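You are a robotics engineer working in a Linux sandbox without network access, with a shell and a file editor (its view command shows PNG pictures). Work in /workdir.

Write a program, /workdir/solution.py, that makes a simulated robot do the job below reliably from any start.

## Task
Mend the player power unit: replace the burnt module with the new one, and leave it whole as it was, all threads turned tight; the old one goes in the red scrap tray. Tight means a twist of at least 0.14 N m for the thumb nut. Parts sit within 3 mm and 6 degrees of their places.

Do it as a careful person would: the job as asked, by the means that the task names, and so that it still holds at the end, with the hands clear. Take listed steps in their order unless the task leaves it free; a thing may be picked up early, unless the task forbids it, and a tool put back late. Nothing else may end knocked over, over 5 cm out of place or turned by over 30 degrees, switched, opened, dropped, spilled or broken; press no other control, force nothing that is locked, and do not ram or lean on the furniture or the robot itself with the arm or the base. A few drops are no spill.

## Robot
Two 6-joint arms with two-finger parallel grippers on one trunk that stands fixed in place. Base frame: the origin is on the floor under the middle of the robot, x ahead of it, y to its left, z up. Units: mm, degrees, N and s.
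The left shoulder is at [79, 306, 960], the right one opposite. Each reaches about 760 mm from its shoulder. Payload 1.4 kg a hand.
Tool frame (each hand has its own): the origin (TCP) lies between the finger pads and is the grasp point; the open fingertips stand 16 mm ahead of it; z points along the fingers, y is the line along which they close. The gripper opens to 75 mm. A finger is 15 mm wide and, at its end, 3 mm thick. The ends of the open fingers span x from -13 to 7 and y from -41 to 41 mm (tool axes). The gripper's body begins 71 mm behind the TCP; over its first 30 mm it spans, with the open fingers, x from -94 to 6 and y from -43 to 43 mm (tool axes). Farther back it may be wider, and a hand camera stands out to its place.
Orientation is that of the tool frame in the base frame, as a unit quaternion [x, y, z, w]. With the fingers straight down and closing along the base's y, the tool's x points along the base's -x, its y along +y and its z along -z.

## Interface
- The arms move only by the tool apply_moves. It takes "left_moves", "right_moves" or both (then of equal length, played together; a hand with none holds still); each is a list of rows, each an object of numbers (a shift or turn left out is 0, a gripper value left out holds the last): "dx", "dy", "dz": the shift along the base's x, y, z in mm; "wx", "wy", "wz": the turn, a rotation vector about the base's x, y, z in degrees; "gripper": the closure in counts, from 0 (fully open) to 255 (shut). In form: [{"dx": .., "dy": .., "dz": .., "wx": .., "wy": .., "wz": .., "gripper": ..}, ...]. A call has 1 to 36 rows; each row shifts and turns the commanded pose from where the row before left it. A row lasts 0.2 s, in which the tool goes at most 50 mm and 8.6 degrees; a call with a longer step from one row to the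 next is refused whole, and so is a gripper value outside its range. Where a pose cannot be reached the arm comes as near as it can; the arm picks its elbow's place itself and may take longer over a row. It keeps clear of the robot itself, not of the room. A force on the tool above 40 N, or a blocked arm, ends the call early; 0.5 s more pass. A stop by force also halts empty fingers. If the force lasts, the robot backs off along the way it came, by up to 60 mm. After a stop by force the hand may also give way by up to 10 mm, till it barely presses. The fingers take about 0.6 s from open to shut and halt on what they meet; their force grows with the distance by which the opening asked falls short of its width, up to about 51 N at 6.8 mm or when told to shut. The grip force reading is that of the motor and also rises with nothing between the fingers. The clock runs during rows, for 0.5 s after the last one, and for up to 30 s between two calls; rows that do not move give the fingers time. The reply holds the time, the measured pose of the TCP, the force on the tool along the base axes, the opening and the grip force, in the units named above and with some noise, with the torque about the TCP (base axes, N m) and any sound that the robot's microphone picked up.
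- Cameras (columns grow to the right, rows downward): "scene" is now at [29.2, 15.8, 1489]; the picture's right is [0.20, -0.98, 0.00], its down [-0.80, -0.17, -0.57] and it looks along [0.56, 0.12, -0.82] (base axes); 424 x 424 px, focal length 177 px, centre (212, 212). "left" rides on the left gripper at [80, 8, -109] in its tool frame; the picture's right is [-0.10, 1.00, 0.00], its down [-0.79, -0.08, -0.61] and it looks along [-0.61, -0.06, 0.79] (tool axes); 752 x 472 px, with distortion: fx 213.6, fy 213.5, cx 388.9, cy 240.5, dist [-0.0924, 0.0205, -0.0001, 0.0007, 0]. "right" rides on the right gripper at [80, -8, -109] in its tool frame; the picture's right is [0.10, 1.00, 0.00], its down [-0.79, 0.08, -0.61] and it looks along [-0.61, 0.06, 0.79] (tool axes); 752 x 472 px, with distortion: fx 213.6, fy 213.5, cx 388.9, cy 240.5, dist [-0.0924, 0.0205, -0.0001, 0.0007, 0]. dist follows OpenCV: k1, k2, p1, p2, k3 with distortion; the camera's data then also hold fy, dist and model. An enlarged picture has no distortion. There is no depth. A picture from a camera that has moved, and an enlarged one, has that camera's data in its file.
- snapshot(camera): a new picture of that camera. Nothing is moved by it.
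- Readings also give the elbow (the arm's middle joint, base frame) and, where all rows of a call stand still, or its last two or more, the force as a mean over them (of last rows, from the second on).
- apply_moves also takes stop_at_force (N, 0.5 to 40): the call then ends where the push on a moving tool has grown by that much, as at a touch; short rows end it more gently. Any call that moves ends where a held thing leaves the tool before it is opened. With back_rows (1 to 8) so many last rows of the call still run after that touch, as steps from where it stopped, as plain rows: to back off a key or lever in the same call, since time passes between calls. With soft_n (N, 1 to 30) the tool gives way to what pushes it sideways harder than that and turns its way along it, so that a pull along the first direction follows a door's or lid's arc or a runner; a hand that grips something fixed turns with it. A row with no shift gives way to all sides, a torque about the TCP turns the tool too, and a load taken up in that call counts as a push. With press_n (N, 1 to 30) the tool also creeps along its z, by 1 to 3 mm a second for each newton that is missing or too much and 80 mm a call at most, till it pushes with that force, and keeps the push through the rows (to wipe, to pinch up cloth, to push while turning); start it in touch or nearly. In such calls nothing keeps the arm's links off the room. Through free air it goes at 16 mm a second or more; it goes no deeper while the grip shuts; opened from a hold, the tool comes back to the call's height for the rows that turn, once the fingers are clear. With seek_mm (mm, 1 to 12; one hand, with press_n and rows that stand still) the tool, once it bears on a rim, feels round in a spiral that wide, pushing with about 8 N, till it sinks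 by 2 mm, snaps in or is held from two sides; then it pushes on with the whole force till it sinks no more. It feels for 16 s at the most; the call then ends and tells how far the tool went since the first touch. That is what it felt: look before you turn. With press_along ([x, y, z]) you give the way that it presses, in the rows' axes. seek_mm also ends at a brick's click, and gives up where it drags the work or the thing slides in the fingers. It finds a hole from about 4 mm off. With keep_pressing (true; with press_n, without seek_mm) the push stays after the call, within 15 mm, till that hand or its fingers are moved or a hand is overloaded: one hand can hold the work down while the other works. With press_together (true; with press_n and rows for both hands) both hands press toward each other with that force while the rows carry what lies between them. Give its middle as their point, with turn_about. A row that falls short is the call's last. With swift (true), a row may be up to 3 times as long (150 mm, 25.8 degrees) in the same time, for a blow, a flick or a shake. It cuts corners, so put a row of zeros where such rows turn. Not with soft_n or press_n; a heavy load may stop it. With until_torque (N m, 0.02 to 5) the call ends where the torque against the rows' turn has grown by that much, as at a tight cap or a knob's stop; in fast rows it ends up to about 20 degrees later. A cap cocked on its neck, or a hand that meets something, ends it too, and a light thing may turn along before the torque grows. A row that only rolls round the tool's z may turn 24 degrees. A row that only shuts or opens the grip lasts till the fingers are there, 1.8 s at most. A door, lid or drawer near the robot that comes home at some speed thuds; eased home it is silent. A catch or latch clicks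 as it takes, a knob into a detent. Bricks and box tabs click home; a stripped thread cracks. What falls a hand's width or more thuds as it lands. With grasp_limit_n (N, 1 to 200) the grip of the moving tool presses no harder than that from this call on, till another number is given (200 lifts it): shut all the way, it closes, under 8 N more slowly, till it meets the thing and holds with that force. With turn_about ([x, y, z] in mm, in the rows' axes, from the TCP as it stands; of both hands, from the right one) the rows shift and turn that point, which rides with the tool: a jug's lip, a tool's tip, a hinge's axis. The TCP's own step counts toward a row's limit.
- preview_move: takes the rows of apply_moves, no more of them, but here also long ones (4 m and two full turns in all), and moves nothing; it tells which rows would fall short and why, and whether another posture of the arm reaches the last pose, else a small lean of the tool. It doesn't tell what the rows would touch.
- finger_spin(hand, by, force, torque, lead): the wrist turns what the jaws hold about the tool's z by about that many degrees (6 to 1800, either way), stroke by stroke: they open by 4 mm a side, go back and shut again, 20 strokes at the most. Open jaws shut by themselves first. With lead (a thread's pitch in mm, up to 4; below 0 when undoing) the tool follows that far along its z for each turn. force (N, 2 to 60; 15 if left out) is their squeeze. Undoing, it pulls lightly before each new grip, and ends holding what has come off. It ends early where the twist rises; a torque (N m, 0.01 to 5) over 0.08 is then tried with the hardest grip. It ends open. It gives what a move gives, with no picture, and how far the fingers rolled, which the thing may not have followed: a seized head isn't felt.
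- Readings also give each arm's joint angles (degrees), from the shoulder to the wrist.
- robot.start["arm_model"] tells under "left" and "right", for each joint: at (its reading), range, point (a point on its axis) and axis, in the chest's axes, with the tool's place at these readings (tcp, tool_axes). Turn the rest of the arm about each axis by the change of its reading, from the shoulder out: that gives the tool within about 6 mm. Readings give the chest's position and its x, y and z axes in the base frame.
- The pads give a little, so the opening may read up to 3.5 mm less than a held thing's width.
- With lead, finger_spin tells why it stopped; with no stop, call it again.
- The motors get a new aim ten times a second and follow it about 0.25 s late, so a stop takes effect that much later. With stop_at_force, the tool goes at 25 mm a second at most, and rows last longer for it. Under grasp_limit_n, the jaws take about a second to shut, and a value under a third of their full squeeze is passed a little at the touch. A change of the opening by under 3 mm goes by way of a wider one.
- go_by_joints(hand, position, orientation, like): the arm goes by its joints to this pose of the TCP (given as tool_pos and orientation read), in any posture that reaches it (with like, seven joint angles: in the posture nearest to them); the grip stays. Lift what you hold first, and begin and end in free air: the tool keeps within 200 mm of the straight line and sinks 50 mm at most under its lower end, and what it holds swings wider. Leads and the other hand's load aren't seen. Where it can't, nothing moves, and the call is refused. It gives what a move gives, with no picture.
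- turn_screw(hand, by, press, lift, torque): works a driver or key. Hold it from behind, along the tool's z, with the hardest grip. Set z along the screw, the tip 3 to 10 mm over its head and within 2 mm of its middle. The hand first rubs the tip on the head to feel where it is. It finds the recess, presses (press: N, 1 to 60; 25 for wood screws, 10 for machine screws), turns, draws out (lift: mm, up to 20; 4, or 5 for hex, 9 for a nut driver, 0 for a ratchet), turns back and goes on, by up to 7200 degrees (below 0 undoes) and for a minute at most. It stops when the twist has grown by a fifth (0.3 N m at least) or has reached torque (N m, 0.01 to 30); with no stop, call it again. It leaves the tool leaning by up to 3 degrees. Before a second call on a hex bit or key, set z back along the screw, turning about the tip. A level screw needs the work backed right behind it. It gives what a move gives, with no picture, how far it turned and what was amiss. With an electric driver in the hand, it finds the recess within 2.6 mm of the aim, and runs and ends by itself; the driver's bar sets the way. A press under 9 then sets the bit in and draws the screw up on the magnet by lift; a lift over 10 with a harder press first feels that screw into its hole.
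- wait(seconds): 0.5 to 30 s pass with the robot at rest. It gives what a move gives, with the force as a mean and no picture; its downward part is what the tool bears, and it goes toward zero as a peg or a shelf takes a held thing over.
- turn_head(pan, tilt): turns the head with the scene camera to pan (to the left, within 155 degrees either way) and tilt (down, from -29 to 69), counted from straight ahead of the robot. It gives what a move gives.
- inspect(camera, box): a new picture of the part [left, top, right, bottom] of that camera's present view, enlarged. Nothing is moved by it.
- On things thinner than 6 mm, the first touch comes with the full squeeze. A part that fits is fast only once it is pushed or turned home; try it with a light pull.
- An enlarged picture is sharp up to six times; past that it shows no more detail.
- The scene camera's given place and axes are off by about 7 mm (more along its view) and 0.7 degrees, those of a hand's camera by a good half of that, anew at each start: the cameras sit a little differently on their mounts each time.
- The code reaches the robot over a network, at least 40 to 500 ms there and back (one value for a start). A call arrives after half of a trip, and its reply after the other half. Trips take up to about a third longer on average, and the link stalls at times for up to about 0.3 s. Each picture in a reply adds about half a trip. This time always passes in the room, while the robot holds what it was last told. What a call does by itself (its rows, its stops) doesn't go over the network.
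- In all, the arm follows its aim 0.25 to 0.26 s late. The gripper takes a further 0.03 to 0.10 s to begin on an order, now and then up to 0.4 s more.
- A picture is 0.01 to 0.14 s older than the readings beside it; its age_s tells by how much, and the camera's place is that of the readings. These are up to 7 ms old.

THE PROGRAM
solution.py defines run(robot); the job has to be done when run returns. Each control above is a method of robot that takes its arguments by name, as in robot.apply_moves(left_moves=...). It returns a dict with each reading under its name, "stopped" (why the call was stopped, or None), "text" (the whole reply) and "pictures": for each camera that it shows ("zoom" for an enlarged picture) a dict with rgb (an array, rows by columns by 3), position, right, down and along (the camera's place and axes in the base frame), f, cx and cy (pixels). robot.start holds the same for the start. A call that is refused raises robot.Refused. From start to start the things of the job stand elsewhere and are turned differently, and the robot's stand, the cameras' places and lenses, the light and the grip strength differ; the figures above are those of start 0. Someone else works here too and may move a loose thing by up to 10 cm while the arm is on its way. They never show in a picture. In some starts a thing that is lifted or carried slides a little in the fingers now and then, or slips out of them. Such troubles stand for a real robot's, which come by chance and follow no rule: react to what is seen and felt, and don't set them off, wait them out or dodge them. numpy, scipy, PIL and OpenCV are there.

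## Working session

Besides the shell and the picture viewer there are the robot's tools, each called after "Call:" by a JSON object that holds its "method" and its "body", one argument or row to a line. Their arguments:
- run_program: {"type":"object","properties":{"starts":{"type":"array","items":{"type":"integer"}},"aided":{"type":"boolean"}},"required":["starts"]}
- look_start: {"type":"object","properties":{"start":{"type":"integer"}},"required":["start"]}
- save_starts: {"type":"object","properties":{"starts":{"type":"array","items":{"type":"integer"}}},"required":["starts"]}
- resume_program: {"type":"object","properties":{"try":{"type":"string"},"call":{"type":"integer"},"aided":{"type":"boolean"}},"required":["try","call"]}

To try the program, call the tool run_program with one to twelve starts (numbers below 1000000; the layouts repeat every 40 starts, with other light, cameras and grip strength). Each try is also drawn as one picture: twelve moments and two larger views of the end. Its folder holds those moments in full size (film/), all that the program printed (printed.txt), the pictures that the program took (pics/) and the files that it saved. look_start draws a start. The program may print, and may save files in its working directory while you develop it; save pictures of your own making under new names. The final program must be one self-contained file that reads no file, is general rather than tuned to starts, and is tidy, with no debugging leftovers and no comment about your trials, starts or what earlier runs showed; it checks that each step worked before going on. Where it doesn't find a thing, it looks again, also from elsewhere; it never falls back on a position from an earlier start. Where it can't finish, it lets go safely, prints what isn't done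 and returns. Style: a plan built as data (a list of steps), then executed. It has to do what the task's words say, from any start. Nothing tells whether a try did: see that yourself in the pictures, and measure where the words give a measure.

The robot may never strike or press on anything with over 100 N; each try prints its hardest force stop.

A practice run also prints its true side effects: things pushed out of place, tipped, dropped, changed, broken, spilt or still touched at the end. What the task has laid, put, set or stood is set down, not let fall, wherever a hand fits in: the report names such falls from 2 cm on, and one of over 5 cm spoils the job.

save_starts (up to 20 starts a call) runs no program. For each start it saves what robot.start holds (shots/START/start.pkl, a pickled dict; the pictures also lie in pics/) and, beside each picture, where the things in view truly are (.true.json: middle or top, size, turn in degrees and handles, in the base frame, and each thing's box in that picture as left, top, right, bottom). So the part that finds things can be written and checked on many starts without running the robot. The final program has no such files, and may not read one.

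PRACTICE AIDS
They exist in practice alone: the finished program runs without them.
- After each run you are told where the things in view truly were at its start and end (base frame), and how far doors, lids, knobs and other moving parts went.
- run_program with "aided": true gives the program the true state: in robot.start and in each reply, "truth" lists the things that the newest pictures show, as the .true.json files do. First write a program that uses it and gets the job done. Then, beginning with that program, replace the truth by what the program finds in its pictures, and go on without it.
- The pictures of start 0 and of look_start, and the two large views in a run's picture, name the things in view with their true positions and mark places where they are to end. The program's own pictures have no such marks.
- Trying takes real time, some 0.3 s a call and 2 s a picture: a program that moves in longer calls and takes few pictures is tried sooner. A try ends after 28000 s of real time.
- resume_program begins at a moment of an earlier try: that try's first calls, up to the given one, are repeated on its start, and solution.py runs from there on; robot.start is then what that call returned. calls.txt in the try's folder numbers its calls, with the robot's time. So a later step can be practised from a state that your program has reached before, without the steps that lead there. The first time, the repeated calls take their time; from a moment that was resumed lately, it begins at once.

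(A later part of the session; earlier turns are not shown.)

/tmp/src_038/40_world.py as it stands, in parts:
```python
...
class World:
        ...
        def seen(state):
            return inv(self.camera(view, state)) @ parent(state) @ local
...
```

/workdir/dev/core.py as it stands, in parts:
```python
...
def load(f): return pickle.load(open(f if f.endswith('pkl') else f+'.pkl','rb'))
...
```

```bash
cd /workdir; cut -c1-230 runs/038_start25/log.txt | sed -n '1,200p' | grep -v "settle\|slide_unit"
```

```text
===== 0 ('survey',)   0.0 #0 21:07:18 cpu 1
  5.2 #2 r travel<stand_back U [ 200.1 -352.   227.4] F [0.2, -0.5, -0.7] op 74.8   
  7.4 #3 l travel<stand_back U [243.4 431.5 226.5] F [1.0, 0.1, 0.8] op 75.0   
  7.4 #7 v001_find_cover s ['0.94 [409.  43. 795.] y97 t0', '0.31 [416. -20. 796.] y-83 t0'] 12.2s
  7.4 #7 v002_cover s sc 0.94 n 555 d [ 0.  -0.3  3. ] [ 0.4 -0.  -0. ] 3.6s
 22.9 #8 l travel<go_over U [ -0.1  -3.8 131.4] F [-1.1, 1.1, 0.3] op 50.1   
 22.9 #9 v003_fingers l sc 0.96 n 114 d [-3.3  0.6 -4.2] [ 0.1 -0.1 -0.1] 0.4s
 22.9 #10 v004_cover l sc 0.99 n 560 d [2.8 1.2 0.3] [ 0.2 -0.7  4.6] 6.5s
 22.9 #10 v005_find_tray s ['0.88 [ 408. -195.  761.] y52 t0'] 7.8s
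 22.9 #10 v006_find_pad s ['0.88 [ 505. -207.  755.] y-91 t0'] 6.1s
 22.9 #10 v007_find_newmodule s ['0.82 [ 532. -244.  764.] y49 t90', '0.66 [ 684. -321.  760.] y-174 t0'] 12.1s
===== 1 ('draw_near',)  22.9 #10 21:08:40 cpu 26
 39.0 #11 l travel<close_in U [ 0.5  1.7 94. ] F [-0.4, -0.2, 0.9] op 57.8   
 39.0 #12 v008_cover l sc 0.99 n 528 d [ 1.4  3.3 -1.1] [ 0.  -0.6  0.4] 1.1s
 41.4 #14 v009_cover l sc 0.98 n 485 d [ 0.1  0.  -0.1] [-0.1 -0.1  0.1] 0.1s
 45.0 #17 l grip<shut_on U [ 1.  -0.3 61.4] F [-0.6, 0.9, -0.1] op 43.7   
 55.9 #25 v010_cover l sc 1.00 n 522 d [ 0.8 -0.5 -1. ] [-0.4  0.1 -0.4] 1.5s
===== 2 ('get', 'new module')  55.9 #25 21:09:45 cpu 29
 60.9 #26 l travel<stand_back U [-187.  -178.7  228. ] F [1.5, 0.6, 1.7] op 57.8   
 64.6 #27 r travel<go_over U [482.7  51.6 185.6] F [1.0, 0.3, 0.3] op 49.8   
 64.6 #28 v011_find_newmodule r ['0.88 [ 522. -239.  759.] y53 t90'] 5.7s
 71.0 #29 r travel<go_over U [465.  105.7 139.7] F [-2.5, 0.0, -1.0] op 49.8   
 71.0 #30 v012_find_newmodule r ['0.75 [ 531. -243.  758.] y-127 t90'] 5.5s
 71.0 #31 v013_newmodule r sc 0.85 n 98 d [-1.7  3.6  0.3] [-2.4  0.  -1.7] 6.3s
      off new module on_seat [474.06 169.67  -4.65] tilt 91.9 [([453.0, 182.0, 10.0], 90)]
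 81.3 #32 r travel<stand_back U [ 595.2 -146.1  224.9] F [0.4, 0.1, 1.2] op 49.8   
 86.0 #33 r travel<close_in U [456.5 166.3  51.7] F [1.5, 1.1, 0.7] op 45.8   
 86.0 #34 v014_newmodule r sc 0.85 n 102 d [-3.  -1.4  8.4] [-0.3 -0.  -1.8] 7.2s
 91.1 #36 v015_newmodule r sc 0.89 n 101 d [-0.9 -0.9  1.7] [-0.7  0.2 -0.2] 2.7s
 96.4 #40 r grip<shut_on U [457.8 172.7  18.9] F [0.6, 0.2, -0.3] op 31.6   
 97.4 #41 r shift<pick U [458.6 171.7  32.1] F [-0.5, -1.2, -1.1] op 31.6   
 97.4 #42 v016_newmodule r sc 0.81 n 75 d [-0.3 -0.5  0.8] [-0.6 -0.7  5. ] 1.5s
104.7 #43 r travel<set_down U [120.6  53.6  40. ] F [2.0, 1.1, -0.1] op 31.6   
104.7 #44 v017_newmodule r sc 0.87 n 78 d [-0.7  0.1  1.3] [-0.2 -1.   0.8] 1.3s
107.1 #45 r set_down<lay_down U [122.5  51.9  26.1] F [2.3, 2.0, -0.5] op 31.6   
108.1 #46 r sink<set_down U [122.   49.6  18.2] F [1.1, 1.8, -1.1] op 31.6   
109.1 #47 r sink<set_down U [122.6  50.2  17.2] F [-1.2, -1.4, 1.7] op 31.6   
110.3 #48 r push<set_down U [122.2  49.8  17.7] F [0.3, -1.0, 1.9] op 31.6 lead -2.5  
111.4 #49 r grip<let_go U [122.4  49.8  17.4] F [0.1, 0.6, 0.5] op 45.6 lead -3.0  
112.8 #50 r shift<let_go U [123.4  48.7  50.9] F [-0.3, -0.5, 0.4] op 45.6   
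112.8 #51 v018_newmodule r sc 0.85 n 101 d [-1.2  0.2 -0.7] [-0.6 -0.9  1.7] 8.0s
122.3 #52 r travel<stand_back U [ 590.7 -152.3  226.6] F [0.6, 0.3, 0.9] op 45.6   
128.1 #53 l travel<close_in U [118.4  51.5  48.8] F [-0.4, -0.5, -0.1] op 45.4   
128.1 #54 v019_newmodule l sc 1.00 n 69 d [-9.6 -3.   6.1] [ 0.7  4.1 -0.6] 3.0s
132.1 #56 v020_newmodule l sc 0.69 n 49 d [-0.7 -0.4 -1.7] [ 0.2  0.3 -0.2] 1.6s
136.7 #59 l grip<shut_on U [115.4  40.2  19.1] F [0.1, 0.4, -1.1] op 31.0   
137.7 #60 l shift<pick U [113.8  38.3  35.2] F [-0.4, -0.4, 0.0] op 31.0   
137.7 #61 v021_newmodule l sc 0.92 n 63 d [-1.1 -0.2 -2.1] [-0.8 -1.4 -1.2] 0.7s
137.7 #62 v022_newmodule l sc 0.94 n 67 d [-0.1  0.6 -0.5] [-0.  -0.3 -0.3] 0.4s
146.6 #63 l travel<set_down U [-109.9   25.7   37.3] F [0.0, -0.5, -0.5] op 31.0   
146.6 #64 v023_newmodule l sc 0.88 n 49 d [1.1 0.1 0.1] [0.4 0.5 1.3] 1.0s
148.6 #65 l set_down<lay_down U [-110.4   29.4   24.8] F [-1.5, 0.2, 0.3] op 31.0   
149.6 #66 l sink<set_down U [-110.9   29.6   18.1] F [-1.7, 0.6, 1.4] op 31.0   
150.6 #67 l sink<set_down U [-110.2   29.7   17.4] F [-1.6, -0.3, 4.5] op 31.0   
151.9 #68 l push<set_down U [-110.2   29.9   18. ] F [-0.4, 1.1, 0.6] op 31.0 lead -1.1  
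152.9 #69 l grip<let_go U [-110.2   29.8   17.6] F [-0.8, -0.2, 0.3] op 45.9 lead -1.7  
154.3 #70 l shift<let_go U [-111.1   32.7   53.3] F [0.0, -0.2, -0.1] op 45.9   
154.3 #71 v024_newmodule l sc 1.00 n 45 d [ 0.1 -0.9 -0.4] [-0.   1.3  0.1] 4.8s
161.8 #72 l travel<stand_back U [-188.7 -180.1  227.7] F [1.0, 0.2, 0.1] op 45.9   
167.7 #73 l travel<close_in U [-110.6   30.    49.1] F [0.7, 0.0, 0.1] op 45.9   
167.7 #74 v025_newmodule l sc 0.60 n 20 d [-10.5  -0.8  -0. ] [-0.  -0.3  0.3] 4.0s
!!!!! get new module: the new module does not show where it lay
170.8 #75 l withdraw<recover U [-110.9   27.2   82.5] F [-1.3, 0.7, -0.3] op 45.9   
175.0 #76 l travel<go_over U [-112.3   31.1  102.6] F [-1.7, 0.4, 0.3] op 49.8   
175.0 #77 v026_find_newmodule l ['0.96 [443. 336. 758.] y-4 t90'] 5.4s
175.0 #78 v027_find_newmodule l ['0.98 [442. 336. 759.] y-4 t90'] 2.9s
175.0 #79 v028_newmodule l sc 0.98 n 98 d [ 0.  -0.1  0. ] [ 0.3 -0.1 -1.1] 4.8s
      off new module on_seat [-98.32  33.89  -3.96] tilt 90.3 [([-113.0, 25.0, 10.0], 90)]
187.2 #80 l travel<stand_back U [-186.3 -180.4  224.5] F [0.8, 0.4, 0.9] op 49.8   
191.7 #81 l travel<close_in U [-113.    26.    49.9] F [-0.5, -0.3, -0.2] op 45.9   
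191.7 #82 v029_newmodule l sc 0.71 n 49 d [2.1 2.6 1.6] [-0.   0.4  0.7] 2.6s
!!!!! get new module: the new module does not show where it lay
195.4 #83 l withdraw<recover U [-112.8   26.9   83.4] F [-0.9, 0.4, 0.2] op 45.9   
199.4 #84 l travel<go_over U [-112.7   29.6  101.5] F [2.0, 0.2, -0.2] op 49.7   
199.4 #85 v030_find_newmodule l ['0.97 [444. 336. 759.] y-4 t90'] 1.5s
199.4 #86 v031_find_newmodule l ['0.80 [442. 336. 758.] y-4 t90'] 4.5s
199.4 #87 v032_newmodule l sc 0.99 n 98 d [1.1 0.2 0. ] [ 0.2 -0.2 -1.1] 1.7s
      off new module on_seat [-98.04  34.02  -4.26] tilt 90.2 [([-113.0, 25.0, 10.0], 90)]
208.8 #88 l travel<stand_back U [-188.2 -181.8  225. ] F [0.8, -0.1, 0.0] op 49.7   
!!!!! get new module: no clear way for the left arm
214.7 #89 l travel<go_over U [-108.7   30.4  102. ] F [-0.2, 0.9, 0.5] op 49.7   
214.7 #90 v033_find_newmodule l ['0.98 [443. 337. 758.] y-3 t90'] 1.3s
214.7 #91 v034_find_newmodule l ['0.78 [441. 337. 759.] y-4 t90'] 2.5s
214.7 #92 v035_newmodule l sc 0.99 n 98 d [ 1.1 -0.1  0.2] [ 0.5 -0.4 -1.1] 1.3s
      off new module on_seat [-98.46  33.48  -4.05] tilt 90.4 [([-113.0, 25.0, 10.0], 90)]
223.6 #93 l travel<stand_back U [-189.  -184.3  222. ] F [1.1, 0.7, 0.0] op 49.7   
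227.6 #94 l travel<close_in U [-113.8  -32.   220. ] F [-0.3, -0.1, -1.0] op 45.6   ['left hand out of reach, approached as far as the arm can: row 11 (row 11: joint 4 at its end (1 is at the shoulder); short by 5.0 mm and 2.0 deg
227.6 #95 v036_newmodule l sc 0.96 n 100 d [-5.  -1.1 -2.5] [-0.1 -0.8 -0.6] 1.9s
233.4 #97 v037_newmodule l sc 0.90 n 102 d [ 1.1 -1.2  0.5] [-0.3  0.5  0.2] 1.1s
237.4 #100 l grip<shut_on U [-111.9   27.5   18.3] F [0.4, -0.4, -0.6] op 30.7   
238.4 #101 l shift<pick U [-111.6   26.    32.4] F [-0.2, -0.7, -0.8] op 30.7   
238.4 #102 v038_newmodule l sc 1.00 n 74 d [-0.9  0.4 -1. ] [ 0.9 -0.1 -0.5] 0.1s
238.4 #103 v039_newmodule l sc 1.00 n 75 d [-0.  -0.1  0.1] [ 0.3 -0.  -0.1] 0.1s
241.2 #104 l travel<set_down U [-112.8   30.8   38.9] F [-0.2, -0.2, -0.3] op 30.7   
241.2 #105 v040_newmodule l sc 1.00 n 75 d [-0.3  0.5 -0.3] [ 0.4 -0.  -0. ] 0.1s
242.9 #106 l set_down<lay_down U [-112.5   28.9   24.2] F [-1.3, 0.4, 0.1] op 30.7   
243.9 #107 l sink<set_down U [-112.5   29.3   17.8] F [-0.5, -0.3, 2.2] op 30.7   
244.9 #108 l sink<set_down U [-111.6   30.3   18.1] F [0.0, 1.0, 4.1] op 30.7   
246.2 #109 l push<set_down U [-112.1   29.4   18.1] F [-1.2, 0.1, 0.0] op 30.7 lead -1.2  
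247.4 #110 l grip<let_go U [-112.4   29.9   18.1] F [0.5, 0.2, 0.0] op 46.1 lead -1.3  
248.8 #111 l shift<let_go U [-112.5   29.4   54.2] F [1.6, -0.1, -0.8] op 46.1   
248.8 #112 v041_newmodule l sc 0.94 n 102 d [ 0.5  0.8 -0.7] [-0.   0.1 -0.8] 1.3s
!!!!! get new module: no clear way for the left arm
```

View /workdir/runs/038_start23/film.png

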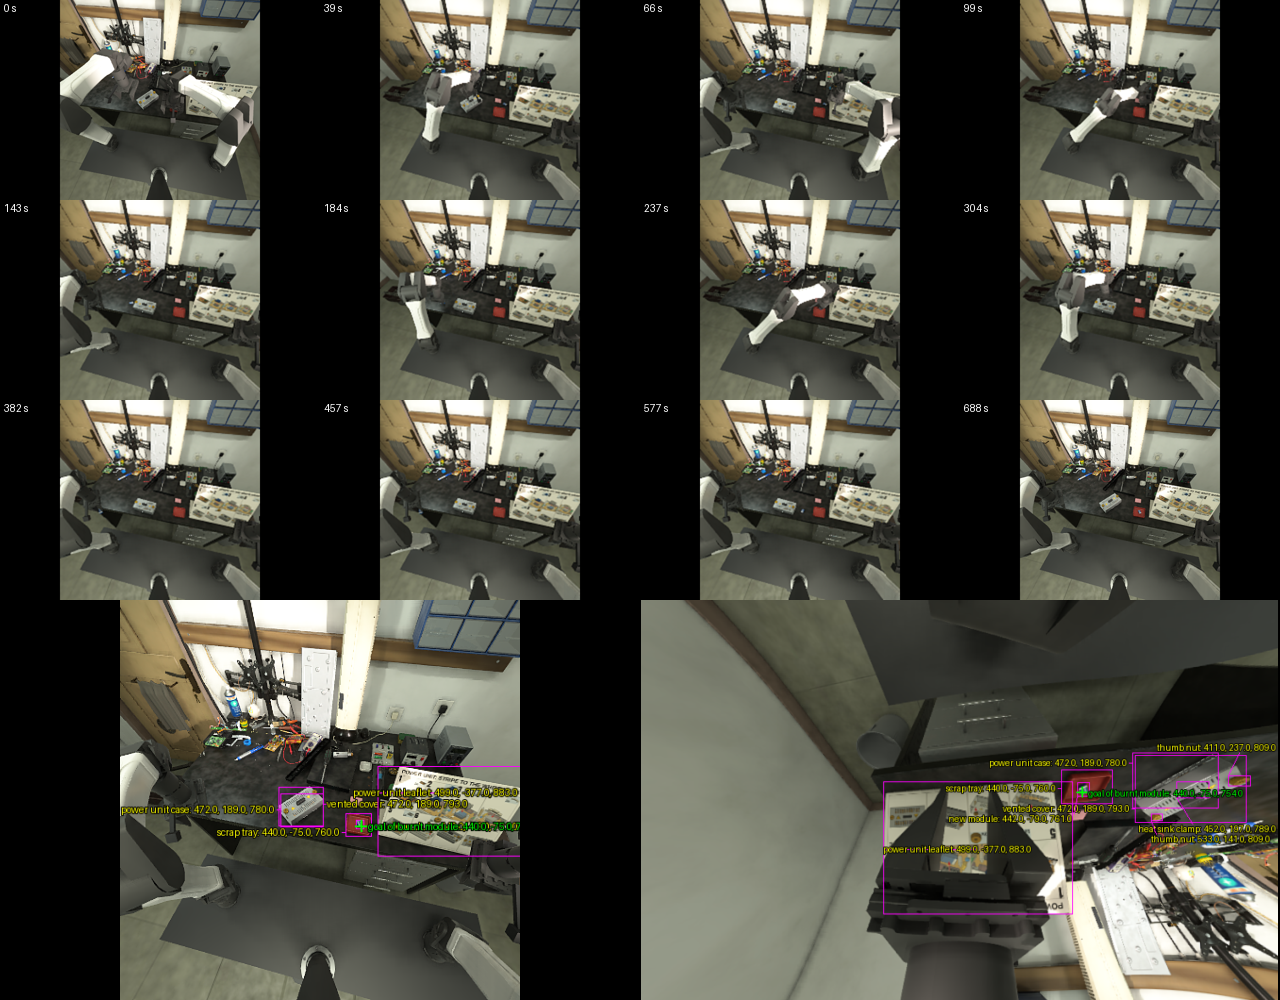

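```bash
cd /workdir; cut -c1-250 runs/038_start23/log.txt | grep -v "settle\|slide_unit\|sink<\|grip<\|push<\|shift<" | sed -n '8,135p'
```

```text
 22.7 #10 v004_cover l sc 0.97 n 572 d [-9.4 -9.   5. ] [-0.3  3.8  3.4] 5.3s
 22.7 #10 v005_find_tray s ['0.88 [456. -75. 760.] y-90 t0'] 6.2s
 22.7 #10 v006_find_pad s ['0.97 [575. -53. 758.] y90 t0'] 4.8s
 22.7 #10 v007_find_newmodule s ['0.97 [ 549. -118.  757.] y73 t0', '0.69 [ 702. -146.  820.] y-0 t165', '0.41 [ 510. -316.  929.] y-101 t163'] 13.9s
===== 1 ('draw_near',)  22.7 #10 21:08:38 cpu 25
 39.2 #11 l travel<close_in U [ 3.1  1.7 94.3] F [0.5, -0.4, 0.3] op 58.0   
 39.2 #12 v008_cover l sc 0.98 n 532 d [ 2.3 -0.5 -1.3] [-0.6 -0.3  0.1] 1.1s
 42.0 #14 v009_cover l sc 0.97 n 479 d [-0.2  1.8  0.1] [-0.1 -0.   0.2] 0.6s
 55.5 #24 v010_cover l sc 0.99 n 524 d [ 0.5  0.4 -0.7] [-0.2 -0.   0.1] 0.8s
===== 2 ('get', 'new module')  55.5 #24 21:09:41 cpu 29
 60.1 #25 l travel<stand_back U [-183.6 -215.1  221.1] F [0.3, -0.4, -0.5] op 58.0   
 65.7 #26 r travel<go_over U [377.   61.3 140. ] F [-0.2, 0.5, 0.9] op 49.9   
 65.7 #27 v011_find_newmodule r ['0.85 [ 539. -122.  756.] y79 t0'] 5.2s
 72.0 #28 r travel<go_over U [363.9  87.8 180.6] F [-2.4, -1.1, -0.3] op 49.9   
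 72.0 #29 v012_find_newmodule r ['0.98 [ 538. -123.  758.] y78 t0'] 6.0s
 72.0 #30 v013_newmodule r sc 0.98 n 108 d [-0.3  1.5  2.8] [ 0.1 -0.1 -0. ] 5.7s
      off new module on_seat [359.76 138.53 -12.79] tilt 0.1 [([333.0, 148.0, 7.0], 0)]
 82.6 #31 r travel<stand_back U [ 594.  -176.2  224.2] F [0.2, 0.1, 0.5] op 49.9   
 93.3 #32 l travel<close_in U [342.5 130.1  48.1] F [-2.9, 1.7, 0.4] op 34.4   
 93.3 #33 v014_newmodule l sc 0.95 n 108 d [  5.4 -12.3   5. ] [-0.5  0.7 -1.1] 3.8s
 98.7 #37 v015_newmodule l sc 0.71 n 104 d [-3.6  0.3 -0.3] [ 0.4  0.1 -0.9] 4.5s
105.4 #41 v016_newmodule l sc 0.36 n 69 d [ 0.2 -0.2 -0.3] [ 1.  -2.1 -0.8] 0.6s
105.4 #42 v017_newmodule l sc 0.83 n 82 d [-1.3  1.   0.2] [ 9.8 -2.9  0.9] 3.4s
105.4 #43 v018_newmodule l sc 0.83 n 82 d [0.5 0.2 0.1] [ 0.2 -0.1  0.3] 0.6s
126.2 #44 l travel<set_down U [-144.9    4.8   32.6] F [0.9, 0.5, -0.2] op 19.8   
126.2 #45 v019_newmodule l sc 0.89 n 82 d [ 0.7 -0.2  0.2] [-0.5 -0.  -0.1] 0.6s
128.6 #46 l set_down<lay_down U [-141.9    1.9   20.7] F [0.7, 0.5, -1.2] op 19.8   
134.5 #52 v020_newmodule l sc 0.75 n 106 d [-0.8  0.  -0.3] [0.9 1.1 0. ] 3.6s
142.9 #53 l travel<stand_back U [-185.5 -211.2  225.8] F [0.3, 1.0, 0.1] op 33.9   
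148.0 #54 l travel<close_in U [-142.    -1.1   45.2] F [-0.5, 0.1, 1.1] op 33.9   
148.0 #55 v021_newmodule l sc 0.09 n 109 d [12.9 -4.6  3.9] [-0.9 -0.5 -0.9] 7.1s
!!!!! get new module: the new module does not show where it lay
153.6 #56 l withdraw<recover U [-142.6    1.9   77.6] F [-0.4, 0.3, 0.2] op 33.9   
157.0 #57 l travel<go_over U [-142.3    4.5  100.4] F [1.1, -0.1, -0.1] op 50.3   
157.0 #58 v022_find_newmodule l ['0.74 [433. 435. 757.] y116 t180'] 7.2s
164.1 #59 l travel<go_over U [-208.2  -23.1   93.3] F [-3.3, -1.0, -1.0] op 50.3   
164.1 #60 v023_find_newmodule l ['0.93 [432. 435. 756.] y115 t0'] 7.2s
164.1 #61 v024_newmodule l sc 0.96 n 108 d [0.2 1.1 2.9] [ 0.6 -0.9  0.1] 4.5s
      off new module on_seat [-188.75  -17.98  -14.29] tilt 1.0 [([-208.0, -21.0, 7.0], 0)]
174.8 #62 l travel<close_in U [-208.7  -22.8   43.6] F [0.3, 0.7, 1.6] op 33.9   
174.8 #63 v025_newmodule l sc 0.99 n 109 d [-3.  -2.1 -2.4] [ 0.4 -0.2 -0.1] 1.7s
178.1 #65 v026_newmodule l sc 0.99 n 109 d [ 0.2 -0.2 -0.6] [-0.3 -0.  -0.2] 1.4s
183.5 #69 v027_newmodule l sc 1.00 n 74 d [ 0.8  0.3 -1. ] [-0.9 -0.1 -0.6] 0.2s
183.5 #70 v028_newmodule l sc 1.00 n 74 d [ 0.3 -0.  -0.4] [ 0.1 -0.1  0.2] 0.2s
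===== 3 ('scrap', 'new module') 183.5 #70 21:14:36 cpu 96
190.1 #71 l travel<go_over U [296.9  54.   99.7] F [-1.3, 1.6, -0.1] op 18.9   
190.1 #72 v029_find_tray l ['0.64 [449. -77. 759.] y92 t0'] 5.8s
190.1 #73 v030_find_tray l ['0.57 [449. -79. 758.] y-87 t0'] 3.7s
203.0 #74 l travel<stand_back U [-183.4 -210.8  228. ] F [1.3, 1.6, -0.2] op 18.9   
203.0 #78 v031_find_tray s [] 0.9s
203.0 #78 v032_find_tray s ['0.83 [454. -75. 759.] y-90 t0'] 2.6s
212.4 #79 l travel<go_over U [297.6  51.1 103.1] F [0.2, 0.1, 0.4] op 18.9   
212.4 #80 v033_find_tray l ['0.64 [452. -78. 759.] y91 t0'] 3.0s
220.9 #81 l travel<stand_back U [-183.5 -213.1  223.6] F [0.6, -0.4, -0.6] op 18.9   
225.2 #82 r travel<go_over U [274.5  31.9 100.6] F [-3.2, -0.5, -0.1] op 49.9   
225.2 #83 v034_find_tray r ['0.86 [445. -75. 759.] y93 t0'] 2.3s
232.0 #84 r travel<stand_back U [ 594.9 -174.   227. ] F [0.7, 0.3, 0.8] op 49.9   
237.1 #85 l travel<go_over U [302.9  38.8  97.8] F [-0.1, -0.2, -0.5] op 18.9   
237.1 #86 v035_find_tray l ['0.51 [453. -79. 758.] y91 t0'] 3.3s
245.6 #87 l travel<stand_back U [-191.1 -209.7  228.8] F [-0.2, 0.1, -1.3] op 18.9   
249.8 #88 r travel<go_over U [271.2 132.8 100.2] F [0.8, 0.6, 0.2] op 49.9   
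249.8 #89 v036_find_tray r ['0.55 [447. -80. 759.] y93 t0'] 1.5s
258.1 #90 r travel<go_over U [431.   23.2  98.5] F [-2.4, -0.8, 1.5] op 49.9   
258.1 #91 v037_find_tray r ['0.59 [440. -76. 758.] y93 t0'] 2.3s
264.2 #92 r travel<stand_back U [ 596.8 -173.3  222.5] F [0.1, 0.5, 0.2] op 49.9   
269.3 #93 l travel<go_over U [308.4  33.9  94.9] F [0.3, -0.1, 0.9] op 18.9   
269.3 #94 v038_find_tray l ['0.58 [453. -79. 759.] y91 t0'] 2.9s
277.5 #95 l travel<stand_back U [-193.  -212.1  227.9] F [0.5, 0.1, 0.5] op 18.9   
284.3 #96 l travel<go_over U [128.8  18.1  99.9] F [-1.5, 1.5, -1.1] op 18.9   
284.3 #97 v039_find_tray l ['0.74 [451. -75. 759.] y-89 t0'] 3.0s
289.9 #98 l travel<go_over U [301.4  47.6  96.8] F [1.0, 0.2, 0.7] op 18.9   
289.9 #99 v040_find_tray l ['0.55 [449. -79. 759.] y-86 t0'] 2.9s
295.8 #100 l travel<go_over U [101.9 119.6 139.6] F [-3.0, 0.9, -1.4] op 18.9   
295.8 #101 v041_find_tray l ['0.38 [453. -81. 758.] y-90 t0'] 2.3s
303.9 #102 l travel<go_over U [-24.7   2.3 101.3] F [0.4, -0.6, 1.6] op 18.9   
303.9 #103 v042_find_tray l [] 0.1s
306.9 #104 l travel<go_over U [-34.3 101.6  97.5] F [0.9, 0.1, -0.1] op 18.9   
306.9 #105 v043_find_tray l [] 0.1s
310.4 #106 l travel<go_over U [-173.7  -11.1   98.3] F [-0.2, -0.2, -0.3] op 18.9   
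310.4 #107 v044_find_tray l [] 0.1s
313.0 #108 l travel<go_over U [-182.2   88.1  102.6] F [-3.6, -0.7, -1.5] op 18.9   
313.0 #109 v045_find_tray l [] 0.0s
315.9 #110 l travel<go_over U [-324.2  -24.5   97.8] F [0.3, 0.6, 0.4] op 18.9   
315.9 #111 v046_find_tray l [] 0.1s
318.8 #112 l travel<go_over U [-325.3   75.6  100.7] F [-0.1, 0.1, -0.2] op 18.9   
318.8 #113 v047_find_tray l [] 0.7s
323.7 #114 l travel<go_over U [306.6  53.1 100.8] F [0.6, -0.4, -0.3] op 18.9   
323.7 #115 v048_find_tray l ['0.72 [451. -79. 759.] y-89 t0'] 3.6s
323.7 #116 v049_tray l sc 0.83 n 120 d [-8.  -7.   6.6] [-0.4 -0.2 -0.4] 2.4s
333.8 #117 l travel<set_down U [162.5  13.6  32.8] F [-0.1, 0.0, -0.1] op 18.9   
333.8 #118 v050_newmodule l sc 0.97 n 76 d [-0.4 -0.3  1.3] [0.7 0.4 0.4] 0.3s
335.8 #119 l set_down<lay_down U [162.9  13.8  18.1] F [0.1, 1.3, -1.1] op 18.9   
343.0 #126 v051_newmodule l sc 0.99 n 109 d [0.4 0.1 0. ] [-0.3 -0.3  0.2] 1.6s
350.2 #127 l travel<stand_back U [-186.2 -213.2  227.3] F [-0.1, -0.3, -1.2] op 34.0   
355.7 #128 l travel<close_in U [166.3  18.5  42.6] F [0.2, -0.4, -1.3] op 34.0   
355.7 #129 v052_newmodule l sc 0.99 n 109 d [ 0.2 -0.1 -0.6] [-0.  -0.  -0.1] 1.4s
358.6 #131 v053_newmodule l sc 0.99 n 109 d [-0.5  0.7 -0.5] [0.1 0.2 0.1] 1.5s
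364.4 #135 v054_newmodule l sc 1.00 n 76 d [-0.5  0.  -1.1] [-0.   0.1  0. ] 0.2s
368.2 #136 l travel<go_over U [303.   46.7 104.4] F [-1.5, 0.8, -0.1] op 18.8   
368.2 #137 v055_find_tray l ['0.72 [450. -79. 758.] y-89 t0'] 3.3s
368.2 #138 v056_find_tray l ['0.64 [453. -83. 758.] y-89 t0', '0.32 [449. -56. 758.] y90 t0'] 4.3s
382.2 #139 l travel<stand_back U [-186.6 -212.1  227.8] F [1.2, 1.3, -0.1] op 18.8   
382.2 #143 v057_find_tray s [] 1.7s
382.2 #143 v058_find_tray s ['0.86 [454. -75. 759.] y90 t0'] 3.3s
393.3 #144 l travel<go_over U [304.7  49.9  99.4] F [-0.5, 1.7, -0.5] op 18.8   
393.3 #145 v059_find_tray l ['0.62 [453. -82. 758.] y91 t0'] 5.5s
403.0 #146 l travel<stand_back U [-188.6 -210.1  224.9] F [0.9, -0.3, 1.4] op 18.8   
407.9 #147 r travel<go_over U [273.9  34.2 102.7] F [-3.1, -1.5, -0.2] op 49.9   
407.9 #148 v060_find_tray r ['0.89 [445. -75. 758.] y93 t0'] 2.9s
415.6 #149 r travel<stand_back U [ 595.2 -175.5  224.9] F [1.2, 0.7, 0.4] op 49.9   
421.2 #150 l travel<go_over U [303.9  42.5 100.3] F [2.5, -1.0, 0.0] op 18.8   
421.2 #151 v061_find_tray l ['0.67 [454. -77. 759.] y-92 t0'] 4.2s
430.9 #152 l travel<stand_back U [-191.7 -214.   224.7] F [0.2, -0.6, 1.3] op 18.8   
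435.6 #153 r travel<go_over U [271.9 131.4 104.9] F [-2.3, -1.0, 0.5] op 49.9   
435.6 #154 v062_find_tray r ['0.61 [447. -81. 759.] y93 t0'] 2.1s
442.4 #155 r travel<stand_back U [ 595.3 -178.6  223.5] F [0.6, -0.2, 0.6] op 49.9   
448.1 #156 l travel<go_over U [308.7  43.3 104.5] F [-0.7, -0.6, 1.0] op 18.8   
448.1 #157 v063_find_tray l ['0.64 [454. -81. 758.] y91 t0', '0.36 [450. -56. 757.] y91 t0'] 3.4s
457.1 #158 l travel<stand_back U [-186.6 -213.1  224.5] F [0.6, -0.7, -0.2] op 18.8   
467.0 #159 r travel<go_over U [431.5  33.7 104.6] F [-3.7, 0.2, 3.2] op 49.9   
467.0 #160 v064_find_tray r ['0.66 [437. -77. 759.] y-87 t0'] 3.3s
474.1 #161 r travel<stand_back U [ 592.7 -181.   218.7] F [1.8, -0.6, 0.6] op 49.9   
479.9 #162 l travel<go_over U [306.1  34.2  95.8] F [1.2, -0.6, 0.2] op 18.8   
479.9 #163 v065_find_tray l ['0.64 [451. -78. 758.] y91 t0'] 4.8s
490.2 #164 l travel<stand_back U [-189.2 -213.8  228.4] F [0.9, 0.8, 0.0] op 18.8   
497.7 #165 l travel<go_over U [126.9  17.5 100.5] F [-0.5, 1.3, 0.0] op 18.8   
497.7 #166 v066_find_tray l ['0.71 [455. -73. 757.] y-89 t0'] 3.9s
503.8 #167 l travel<go_over U [296.7  51.5  93.4] F [-0.2, -0.1, -0.4] op 18.8   
```

```bash
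cd /workdir; ls runs/038_start23/film; python3 - <<'EOF'
import sys; sys.path.insert(0,'dev')
from core import *
for s in (23,25,29,5,9,13):
    d=load(f'runs/038_start{s}/state1.pkl')['objs']['bench']; print(s,d['edge'],None if d['leaflet'] is None else d['leaflet'][:2,3])
for f in sorted(glob.glob('runs/038_start23/v*.pkl')):
    d=load(f); t=[(x['name'][:14],x['centre'],x['yaw']) for x in d['truth'] or [] if 'front' in x['name'] or 'leaflet' in x['name']]
    print(f[-22:],t) if t else None
EOF
```

```text
00_0s.png
01_39s.png
02_66s.png
03_99s.png
04_143s.png
05_184s.png
06_237s.png
07_304s.png
08_382s.png
09_457s.png
10_577s.png
11_688s.png
23 351.5 [ 408.5 -161. ]
25 287.0 [ 330.5 -315.5]
29 282.5 [ 315.5 -197. ]
5 237.5 [ 278.  -141.5]
9 336.5 [ 386.  -315.5]
13 386.0 [ 444.5 -159.5]
23/v001_find_cover.pkl [('power unit lea', [489.0, -375.0, 883.0], -90.0)]
start23/v002_cover.pkl [('power unit lea', [489.0, -375.0, 883.0], -90.0)]
art23/v003_fingers.pkl [('player front p', [772.0, 172.0, 789.0], -5.0), ('power unit lea', [489.0, -375.0, 883.0], -90.0)]
start23/v004_cover.pkl [('player front p', [772.0, 172.0, 789.0], -5.0), ('power unit lea', [489.0, -375.0, 883.0], -90.0)]
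t23/v005_find_tray.pkl [('player front p', [772.0, 172.0, 789.0], -5.0), ('power unit lea', [489.0, -375.0, 883.0], -90.0)]
rt23/v006_find_pad.pkl [('player front p', [772.0, 172.0, 789.0], -5.0), ('power unit lea', [489.0, -375.0, 883.0], -90.0)]
007_find_newmodule.pkl [('player front p', [772.0, 172.0, 789.0], -5.0), ('power unit lea', [489.0, -375.0, 883.0], -90.0)]
start23/v008_cover.pkl [('player front p', [772.0, 172.0, 789.0], -5.0), ('power unit lea', [489.0, -375.0, 883.0], -90.0)]
start23/v009_cover.pkl [('player front p', [772.0, 172.0, 789.0], -5.0), ('power unit lea', [489.0, -375.0, 883.0], -90.0)]
start23/v010_cover.pkl [('power unit lea', [489.0, -375.0, 883.0], -90.0), ('player front p', [772.0, 172.0, 789.0], -5.0)]
011_find_newmodule.pkl [('power unit lea', [489.0, -375.0, 883.0], -90.0)]
012_find_newmodule.pkl [('power unit lea', [489.0, -375.0, 883.0], -90.0)]
t23/v013_newmodule.pkl [('power unit lea', [489.0, -375.0, 883.0], -90.0)]
t23/v014_newmodule.pkl [('power unit lea', [490.0, -375.0, 883.0], -90.0)]
t23/v015_newmodule.pkl [('power unit lea', [490.0, -375.0, 883.0], -90.0)]
t23/v016_newmodule.pkl [('power unit lea', [490.0, -375.0, 883.0], -90.0)]
t23/v017_newmodule.pkl [('power unit lea', [490.0, -375.0, 883.0], -90.0)]
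t23/v018_newmodule.pkl [('power unit lea', [490.0, -375.0, 883.0], -90.0)]
t23/v019_newmodule.pkl [('power unit lea', [490.0, -375.0, 883.0], -90.0), ('player front p', [776.0, 213.0, 781.0], -20.0)]
t23/v020_newmodule.pkl [('power unit lea', [490.0, -375.0, 883.0], -90.0), ('player front p', [778.0, 225.0, 780.0], -25.0)]
t23/v021_newmodule.pkl [('power unit lea', [490.0, -375.0, 883.0], -90.0), ('player front p', [778.0, 225.0, 780.0], -25.0)]
022_find_newmodule.pkl [('power unit lea', [490.0, -375.0, 883.0], -90.0), ('player front p', [778.0, 225.0, 780.0], -25.0)]
023_find_newmodule.pkl [('power unit lea', [490.0, -375.0, 883.0], -90.0), ('player front p', [778.0, 225.0, 780.0], -25.0)]
t23/v024_newmodule.pkl [('power unit lea', [490.0, -375.0, 883.0], -90.0), ('player front p', [778.0, 225.0, 780.0], -25.0)]
t23/v025_newmodule.pkl [('power unit lea', [490.0, -375.0, 883.0], -90.0), ('player front p', [778.0, 225.0, 780.0], -25.0)]
t23/v026_newmodule.pkl [('power unit lea', [490.0, -375.0, 883.0], -90.0), ('player front p', [778.0, 225.0, 780.0], -25.0)]
t23/v027_newmodule.pkl [('power unit lea', [490.0, -375.0, 883.0], -90.0), ('player front p', [778.0, 225.0, 780.0], -25.0)]
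t23/v028_newmodule.pkl [('power unit lea', [490.0, -375.0, 883.0], -90.0), ('player front p', [778.0, 225.0, 780.0], -25.0)]
t23/v029_find_tray.pkl [('power unit lea', [490.0, -375.0, 883.0], -90.0)]
t23/v030_find_tray.pkl [('power unit lea', [490.0, -375.0, 883.0], -90.0)]
t23/v031_find_tray.pkl [('power unit lea', [490.0, -375.0, 883.0], -90.0)]
t23/v032_find_tray.pkl [('power unit lea', [490.0, -375.0, 883.0], -90.0)]
t23/v033_find_tray.pkl [('power unit lea', [490.0, -375.0, 883.0], -90.0)]
t23/v034_find_tray.pkl [('power unit lea', [490.0, -375.0, 883.0], -90.0)]
t23/v035_find_tray.pkl [('power unit lea', [490.0, -375.0, 883.0], -90.0)]
t23/v036_find_tray.pkl [('power unit lea', [490.0, -375.0, 883.0], -90.0)]
t23/v037_find_tray.pkl [('power unit lea', [497.0, -377.0, 883.0], -92.0)]
t23/v038_find_tray.pkl [('power unit lea', [497.0, -377.0, 883.0], -92.0)]
t23/v039_find_tray.pkl [('power unit lea', [497.0, -377.0, 883.0], -92.0), ('player front p', [778.0, 225.0, 780.0], -25.0)]
t23/v040_find_tray.pkl [('power unit lea', [497.0, -377.0, 883.0], -92.0)]
t23/v041_find_tray.pkl [('player front p', [778.0, 225.0, 780.0], -25.0), ('power unit lea', [497.0, -377.0, 883.0], -92.0)]
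t23/v042_find_tray.pkl [('power unit lea', [497.0, -377.0, 883.0], -92.0), ('player front p', [778.0, 225.0, 780.0], -25.0)]
t23/v043_find_tray.pkl [('player front p', [778.0, 225.0, 780.0], -25.0), ('power unit lea', [497.0, -377.0, 883.0], -92.0)]
t23/v044_find_tray.pkl [('power unit lea', [497.0, -377.0, 883.0], -92.0), ('player front p', [778.0, 225.0, 780.0], -25.0)]
t23/v045_find_tray.pkl [('player front p', [778.0, 225.0, 780.0], -25.0), ('power unit lea', [497.0, -377.0, 883.0], -92.0)]
t23/v046_find_tray.pkl [('power unit lea', [497.0, -377.0, 883.0], -92.0)]
t23/v047_find_tray.pkl [('power unit lea', [497.0, -377.0, 883.0], -92.0)]
t23/v048_find_tray.pkl [('power unit lea', [497.0, -377.0, 883.0], -92.0)]
_start23/v049_tray.pkl [('power unit lea', [497.0, -377.0, 883.0], -92.0)]
t23/v050_newmodule.pkl [('power unit lea', [497.0, -377.0, 883.0], -92.0), ('player front p', [778.0, 225.0, 780.0], -25.0)]
t23/v051_newmodule.pkl [('power unit lea', [497.0, -377.0, 883.0], -92.0), ('player front p', [778.0, 225.0, 780.0], -25.0)]
t23/v052_newmodule.pkl [('power unit lea', [497.0, -377.0, 883.0], -92.0), ('player front p', [778.0, 225.0, 780.0], -25.0)]
t23/v053_newmodule.pkl [('power unit lea', [497.0, -377.0, 883.0], -92.0), ('player front p', [778.0, 225.0, 780.0], -25.0)]
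t23/v054_newmodule.pkl [('power unit lea', [497.0, -377.0, 883.0], -92.0), ('player front p', [778.0, 225.0, 780.0], -25.0)]
t23/v055_find_tray.pkl [('power unit lea', [497.0, -377.0, 883.0], -92.0)]
t23/v056_find_tray.pkl [('power unit lea', [497.0, -377.0, 883.0], -92.0)]
t23/v057_find_tray.pkl [('power unit lea', [497.0, -377.0, 883.0], -92.0)]
t23/v058_find_tray.pkl [('power unit lea', [497.0, -377.0, 883.0], -92.0)]
t23/v059_find_tray.pkl [('power unit lea', [497.0, -377.0, 883.0], -92.0)]
t23/v060_find_tray.pkl [('power unit lea', [497.0, -377.0, 883.0], -92.0)]
t23/v061_find_tray.pkl [('power unit lea', [497.0, -377.0, 883.0], -92.0)]
t23/v062_find_tray.pkl [('power unit lea', [497.0, -377.0, 883.0], -92.0)]
t23/v063_find_tray.pkl [('power unit lea', [497.0, -377.0, 883.0], -92.0)]
t23/v064_find_tray.pkl [('power unit lea', [499.0, -377.0, 883.0], -92.0)]
t23/v065_find_tray.pkl [('power unit lea', [499.0, -377.0, 883.0], -92.0)]
t23/v066_find_tray.pkl [('power unit lea', [499.0, -377.0, 883.0], -92.0), ('player front p', [778.0, 225.0, 780.0], -25.0)]
t23/v067_find_tray.pkl [('power unit lea', [499.0, -377.0, 883.0], -92.0)]
t23/v068_find_tray.pkl [('player front p', [778.0, 225.0, 780.0], -25.0), ('power unit lea', [499.0, -377.0, 883.0], -92.0)]
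t23/v069_find_tray.pkl [('power unit lea', [499.0, -377.0, 883.0], -92.0), ('player front p', [778.0, 225.0, 780.0], -25.0)]
t23/v070_find_tray.pkl [('player front p', [778.0, 225.0, 780.0], -25.0), ('power unit lea', [499.0, -377.0, 883.0], -92.0)]
t23/v071_find_tray.pkl [('power unit lea', [499.0, -377.0, 883.0], -92.0), ('player front p', [778.0, 225.0, 780.0], -25.0)]
t23/v072_find_tray.pkl [('player front p', [778.0, 225.0, 780.0], -25.0), ('power unit lea', [499.0, -377.0, 883.0], -92.0)]
t23/v073_find_tray.pkl [('power unit lea', [499.0, -377.0, 883.0], -92.0)]
t23/v074_find_tray.pkl [('power unit lea', [499.0, -377.0, 883.0], -92.0)]
t23/v075_find_tray.pkl [('power unit lea', [499.0, -377.0, 883.0], -92.0)]
t23/v076_find_tray.pkl [('power unit lea', [499.0, -377.0, 883.0], -92.0)]
t23/v077_find_tray.pkl [('power unit lea', [499.0, -377.0, 883.0], -92.0)]
_start23/v078_tray.pkl [('power unit lea', [499.0, -377.0, 883.0], -92.0)]
t23/v079_newmodule.pkl [('power unit lea', [499.0, -377.0, 883.0], -92.0), ('player front p', [778.0, 225.0, 780.0], -25.0)]
t23/v080_newmodule.pkl [('power unit lea', [499.0, -377.0, 883.0], -92.0), ('player front p', [778.0, 225.0, 780.0], -25.0)]
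t23/v081_newmodule.pkl [('player front p', [778.0, 225.0, 780.0], -25.0)]
t23/v082_newmodule.pkl [('player front p', [778.0, 225.0, 780.0], -25.0)]
t23/v083_newmodule.pkl [('player front p', [778.0, 225.0, 780.0], -25.0)]
t23/v084_find_tray.pkl [('power unit lea', [499.0, -377.0, 883.0], -92.0)]
t23/v085_find_tray.pkl [('power unit lea', [499.0, -377.0, 883.0], -92.0)]
_start23/v086_tray.pkl [('power unit lea', [499.0, -377.0, 883.0], -92.0)]
_start23/v087_tray.pkl [('power unit lea', [499.0, -377.0, 883.0], -92.0)]
t23/v088_newmodule.pkl [('power unit lea', [499.0, -377.0, 883.0], -92.0)]
t23/v089_newmodule.pkl [('power unit lea', [499.0, -377.0, 883.0], -92.0)]
_start23/v090_tray.pkl [('power unit lea', [499.0, -377.0, 883.0], -92.0)]
t23/v091_find_tray.pkl [('power unit lea', [499.0, -377.0, 883.0], -92.0)]
rt23/v092_find_pad.pkl [('power unit lea', [499.0, -377.0, 883.0], -92.0)]
093_find_newmodule.pkl [('power unit lea', [499.0, -377.0, 883.0], -92.0)]
094_find_newmodule.pkl [('power unit lea', [499.0, -377.0, 883.0], -92.0)]
095_find_newmodule.pkl [('power unit lea', [499.0, -377.0, 883.0], -92.0)]
start23/v096_cover.pkl [('power unit lea', [499.0, -377.0, 883.0], -92.0), ('player front p', [778.0, 225.0, 780.0], -25.0)]
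start23/v097_cover.pkl [('power unit lea', [499.0, -377.0, 883.0], -92.0), ('player front p', [778.0, 225.0, 780.0], -25.0)]
start23/v098_cover.pkl [('player front p', [778.0, 225.0, 780.0], -25.0), ('power unit lea', [499.0, -377.0, 883.0], -92.0)]
```

```bash
cd /workdir; cat dev/lay.py | head -20; python3 - <<'EOF'
import sys; sys.path.insert(0,'dev')
from core import *
import collections
A=collections.defaultdict(list)
for r in sorted(glob.glob('runs/03[2-8]_start*')):
    fs=sorted(glob.glob(r+'/v*.pkl')); seen={}
    for f in fs[::3]:
        for t in load(f)['truth'] or []: seen.setdefault(t['name'],t)
    if 'parts pad' not in seen: continue
    p=np.array(seen['parts pad']['centre'][:2]); p0=np.array([round((p[0]-15)/50)*50+15,round((p[1]+5)/50)*50-5]); edge=p0[0]-225
    for n,t in seen.items():
        if 'size' in t and 'centre' in t: A[n].append((t['centre'][0]-edge,t['centre'][1]-p0[1],t['centre'][2]-750,*t['size'],t.get('yaw',0),(t.get('foot_top_z') or [0,0])[1]-750))
for n,v in sorted(A.items(),key=lambda kv:np.median([x[0] for x in kv[1]])):
    v=np.array(v); m=np.median(v,0); c,s=np.abs([np.cos(np.radians(m[6])),np.sin(np.radians(m[6]))]); hx=(c*m[3]+s*m[4])/2; hy=(s*m[3]+c*m[4])/2
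    if m[0]-hx<480 and m[7]>0: print('%-26s n%2d x %4.0f..%4.0f y %4.0f..%4.0f top %4.0f yaw %4.0f size %s sd %s'%(n[:26],len(v),m[0]-hx,m[0]+hx,m[1]-hy,m[1]+hy,m[7],m[6],m[3:6].astype(int),v[:,:2].std(0).round()))
EOF
```

```text
import json,glob,numpy as np
def layout(s):
    th={}
    for f in sorted(glob.glob(f'/workdir/shots/{s}/pics/*.true.json')):
        for t in json.load(open(f))['things']: th[t['name']]=t
    return th
if __name__=='__main__':
  L=np.array([60,300]);R=np.array([60,-300])
  for s in range(40):
    th=layout(s); c=th['power unit case']; y=np.radians(c['yaw']); ex=np.array([np.cos(y),np.sin(y)]); ey=np.array([-ex[1],ex[0]]); c0=np.array(c['centre'][:2])
    pts={'nL':c0-78*ex,'nR':c0+78*ex,'sock':c0-20*ex-6*ey,'new':np.array(th['new module']['centre'][:2]),'tray':np.array(th['scrap tray']['centre'][:2])}
    print(s,c['yaw'],' '.join(f"{k} {np.linalg.norm(p-L):.0f}/{np.linalg.norm(p-R):.0f}" for k,p in pts.items()), 'modz',th['new module']['centre'][2],th['new module']['tilt'], 'head',round(np.degrees(np.arctan2(*(c0-L)[::-1]))))
burnt module               n20 x   77.. 100 y  326.. 359 top   28 yaw  -95 size [32 20 14] sd [38. 70.]
scrap tray                 n21 x   56.. 146 y  -70..  30 top   20 yaw  -90 size [100  90  20] sd [12. 69.]
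heat sink clamp            n20 x   97.. 113 y  311.. 374 top   48 yaw  -95 size [63 11 18] sd [38. 71.]
thumb nut                  n21 x  120.. 144 y  274.. 298 top   66 yaw  -83 size [22 21 14] sd [46. 68.]
power unit case            n21 x   82.. 194 y  134.. 320 top   61 yaw  -83 size [176  92  61] sd [29. 72.]
vented cover               n21 x   79.. 197 y  134.. 320 top   70 yaw  -83 size [176  98  54] sd [29. 72.]
heat sink                  n21 x  126.. 154 y  225.. 265 top   38 yaw  -95 size [37 25 13] sd [33. 73.]
power unit leaflet         n21 x   45.. 238 y -526..-106 top  265 yaw  -90 size [420 193 265] sd [11.  7.]
new module                 n21 x  189.. 211 y  -55.. -21 top   14 yaw  -95 size [32 20 14] sd [ 55. 114.]
parts pad                  n21 x  203.. 247 y  -28..  28 top    9 yaw  -90 size [56 44  9] sd [0. 0.]
solder reel                n14 x  312.. 380 y -197..-149 top   23 yaw    0 size [69 48 23] sd [0. 0.]
soldering iron             n17 x  282.. 472 y -108.. -92 top   48 yaw    0 size [191  16  16] sd [0. 0.]
large cross screwdriver    n21 x  263.. 505 y  160.. 202 top   59 yaw -178 size [240  34  29] sd [0. 0.]
iron stand                 n17 x  290.. 488 y -130.. -70 top   57 yaw  -90 size [ 60 198  57] sd [0. 0.]
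desoldering pump           n19 x  349.. 511 y  574.. 692 top   19 yaw  -34 size [182  19  19] sd [0. 0.]
player front panel         n21 x  253.. 611 y  192.. 262 top   48 yaw   -5 size [355  40  18] sd [0. 0.]
player top cover           n21 x  268.. 626 y   11.. 259 top   30 yaw  -95 size [220 340  30] sd [0. 0.]
brass wool tip cleaner     n 8 x  422.. 478 y -201..-145 top   26 yaw  -90 size [56 56 26] sd [0. 0.]
cleaning dish              n14 x  430.. 490 y  -57..   3 top   20 yaw  -90 size [60 60 20] sd [0. 0.]
steel tweezers             n 6 x  400.. 526 y  450.. 476 top    5 yaw -173 size [125  10   5] sd [0. 0.]
main circuit board         n 9 x  417.. 519 y  805.. 897 top   45 yaw  -92 size [88 98 17] sd [0. 0.]
steel rule                 n18 x  420.. 522 y  317.. 349 top    2 yaw -172 size [100  18   1] sd [0. 0.]
red lead plug              n 8 x  472.. 502 y  287.. 307 top   52 yaw -113 size [ 9 29 14] sd [0. 0.]
black lead plug            n 6 x  479.. 509 y  303.. 323 top   53 yaw -113 size [ 9 29 14] sd [0. 0.]
white vape                 n17 x  469.. 521 y   47.. 159 top   52 yaw  -76 size [108  27  22] sd [0. 0.]
red test probe             n10 x  459.. 553 y  384.. 434 top    9 yaw -155 size [100   8  10] sd [0. 0.]
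black test probe           n 4 x  465.. 559 y  365.. 415 top    9 yaw -155 size [100   8  10] sd [0. 0.]
disc drive                 n 3 x  438.. 618 y  799.. 917 top   28 yaw  -90 size [118 180  28] sd [0. 0.]
power supply board         n11 x  473.. 627 y  453.. 577 top   22 yaw  -14 size [135  94  22] sd [0. 0.]
multimeter                 n 3 x  479.. 625 y  233.. 345 top   74 yaw -113 size [ 66 130  32] sd [0. 0.]
```

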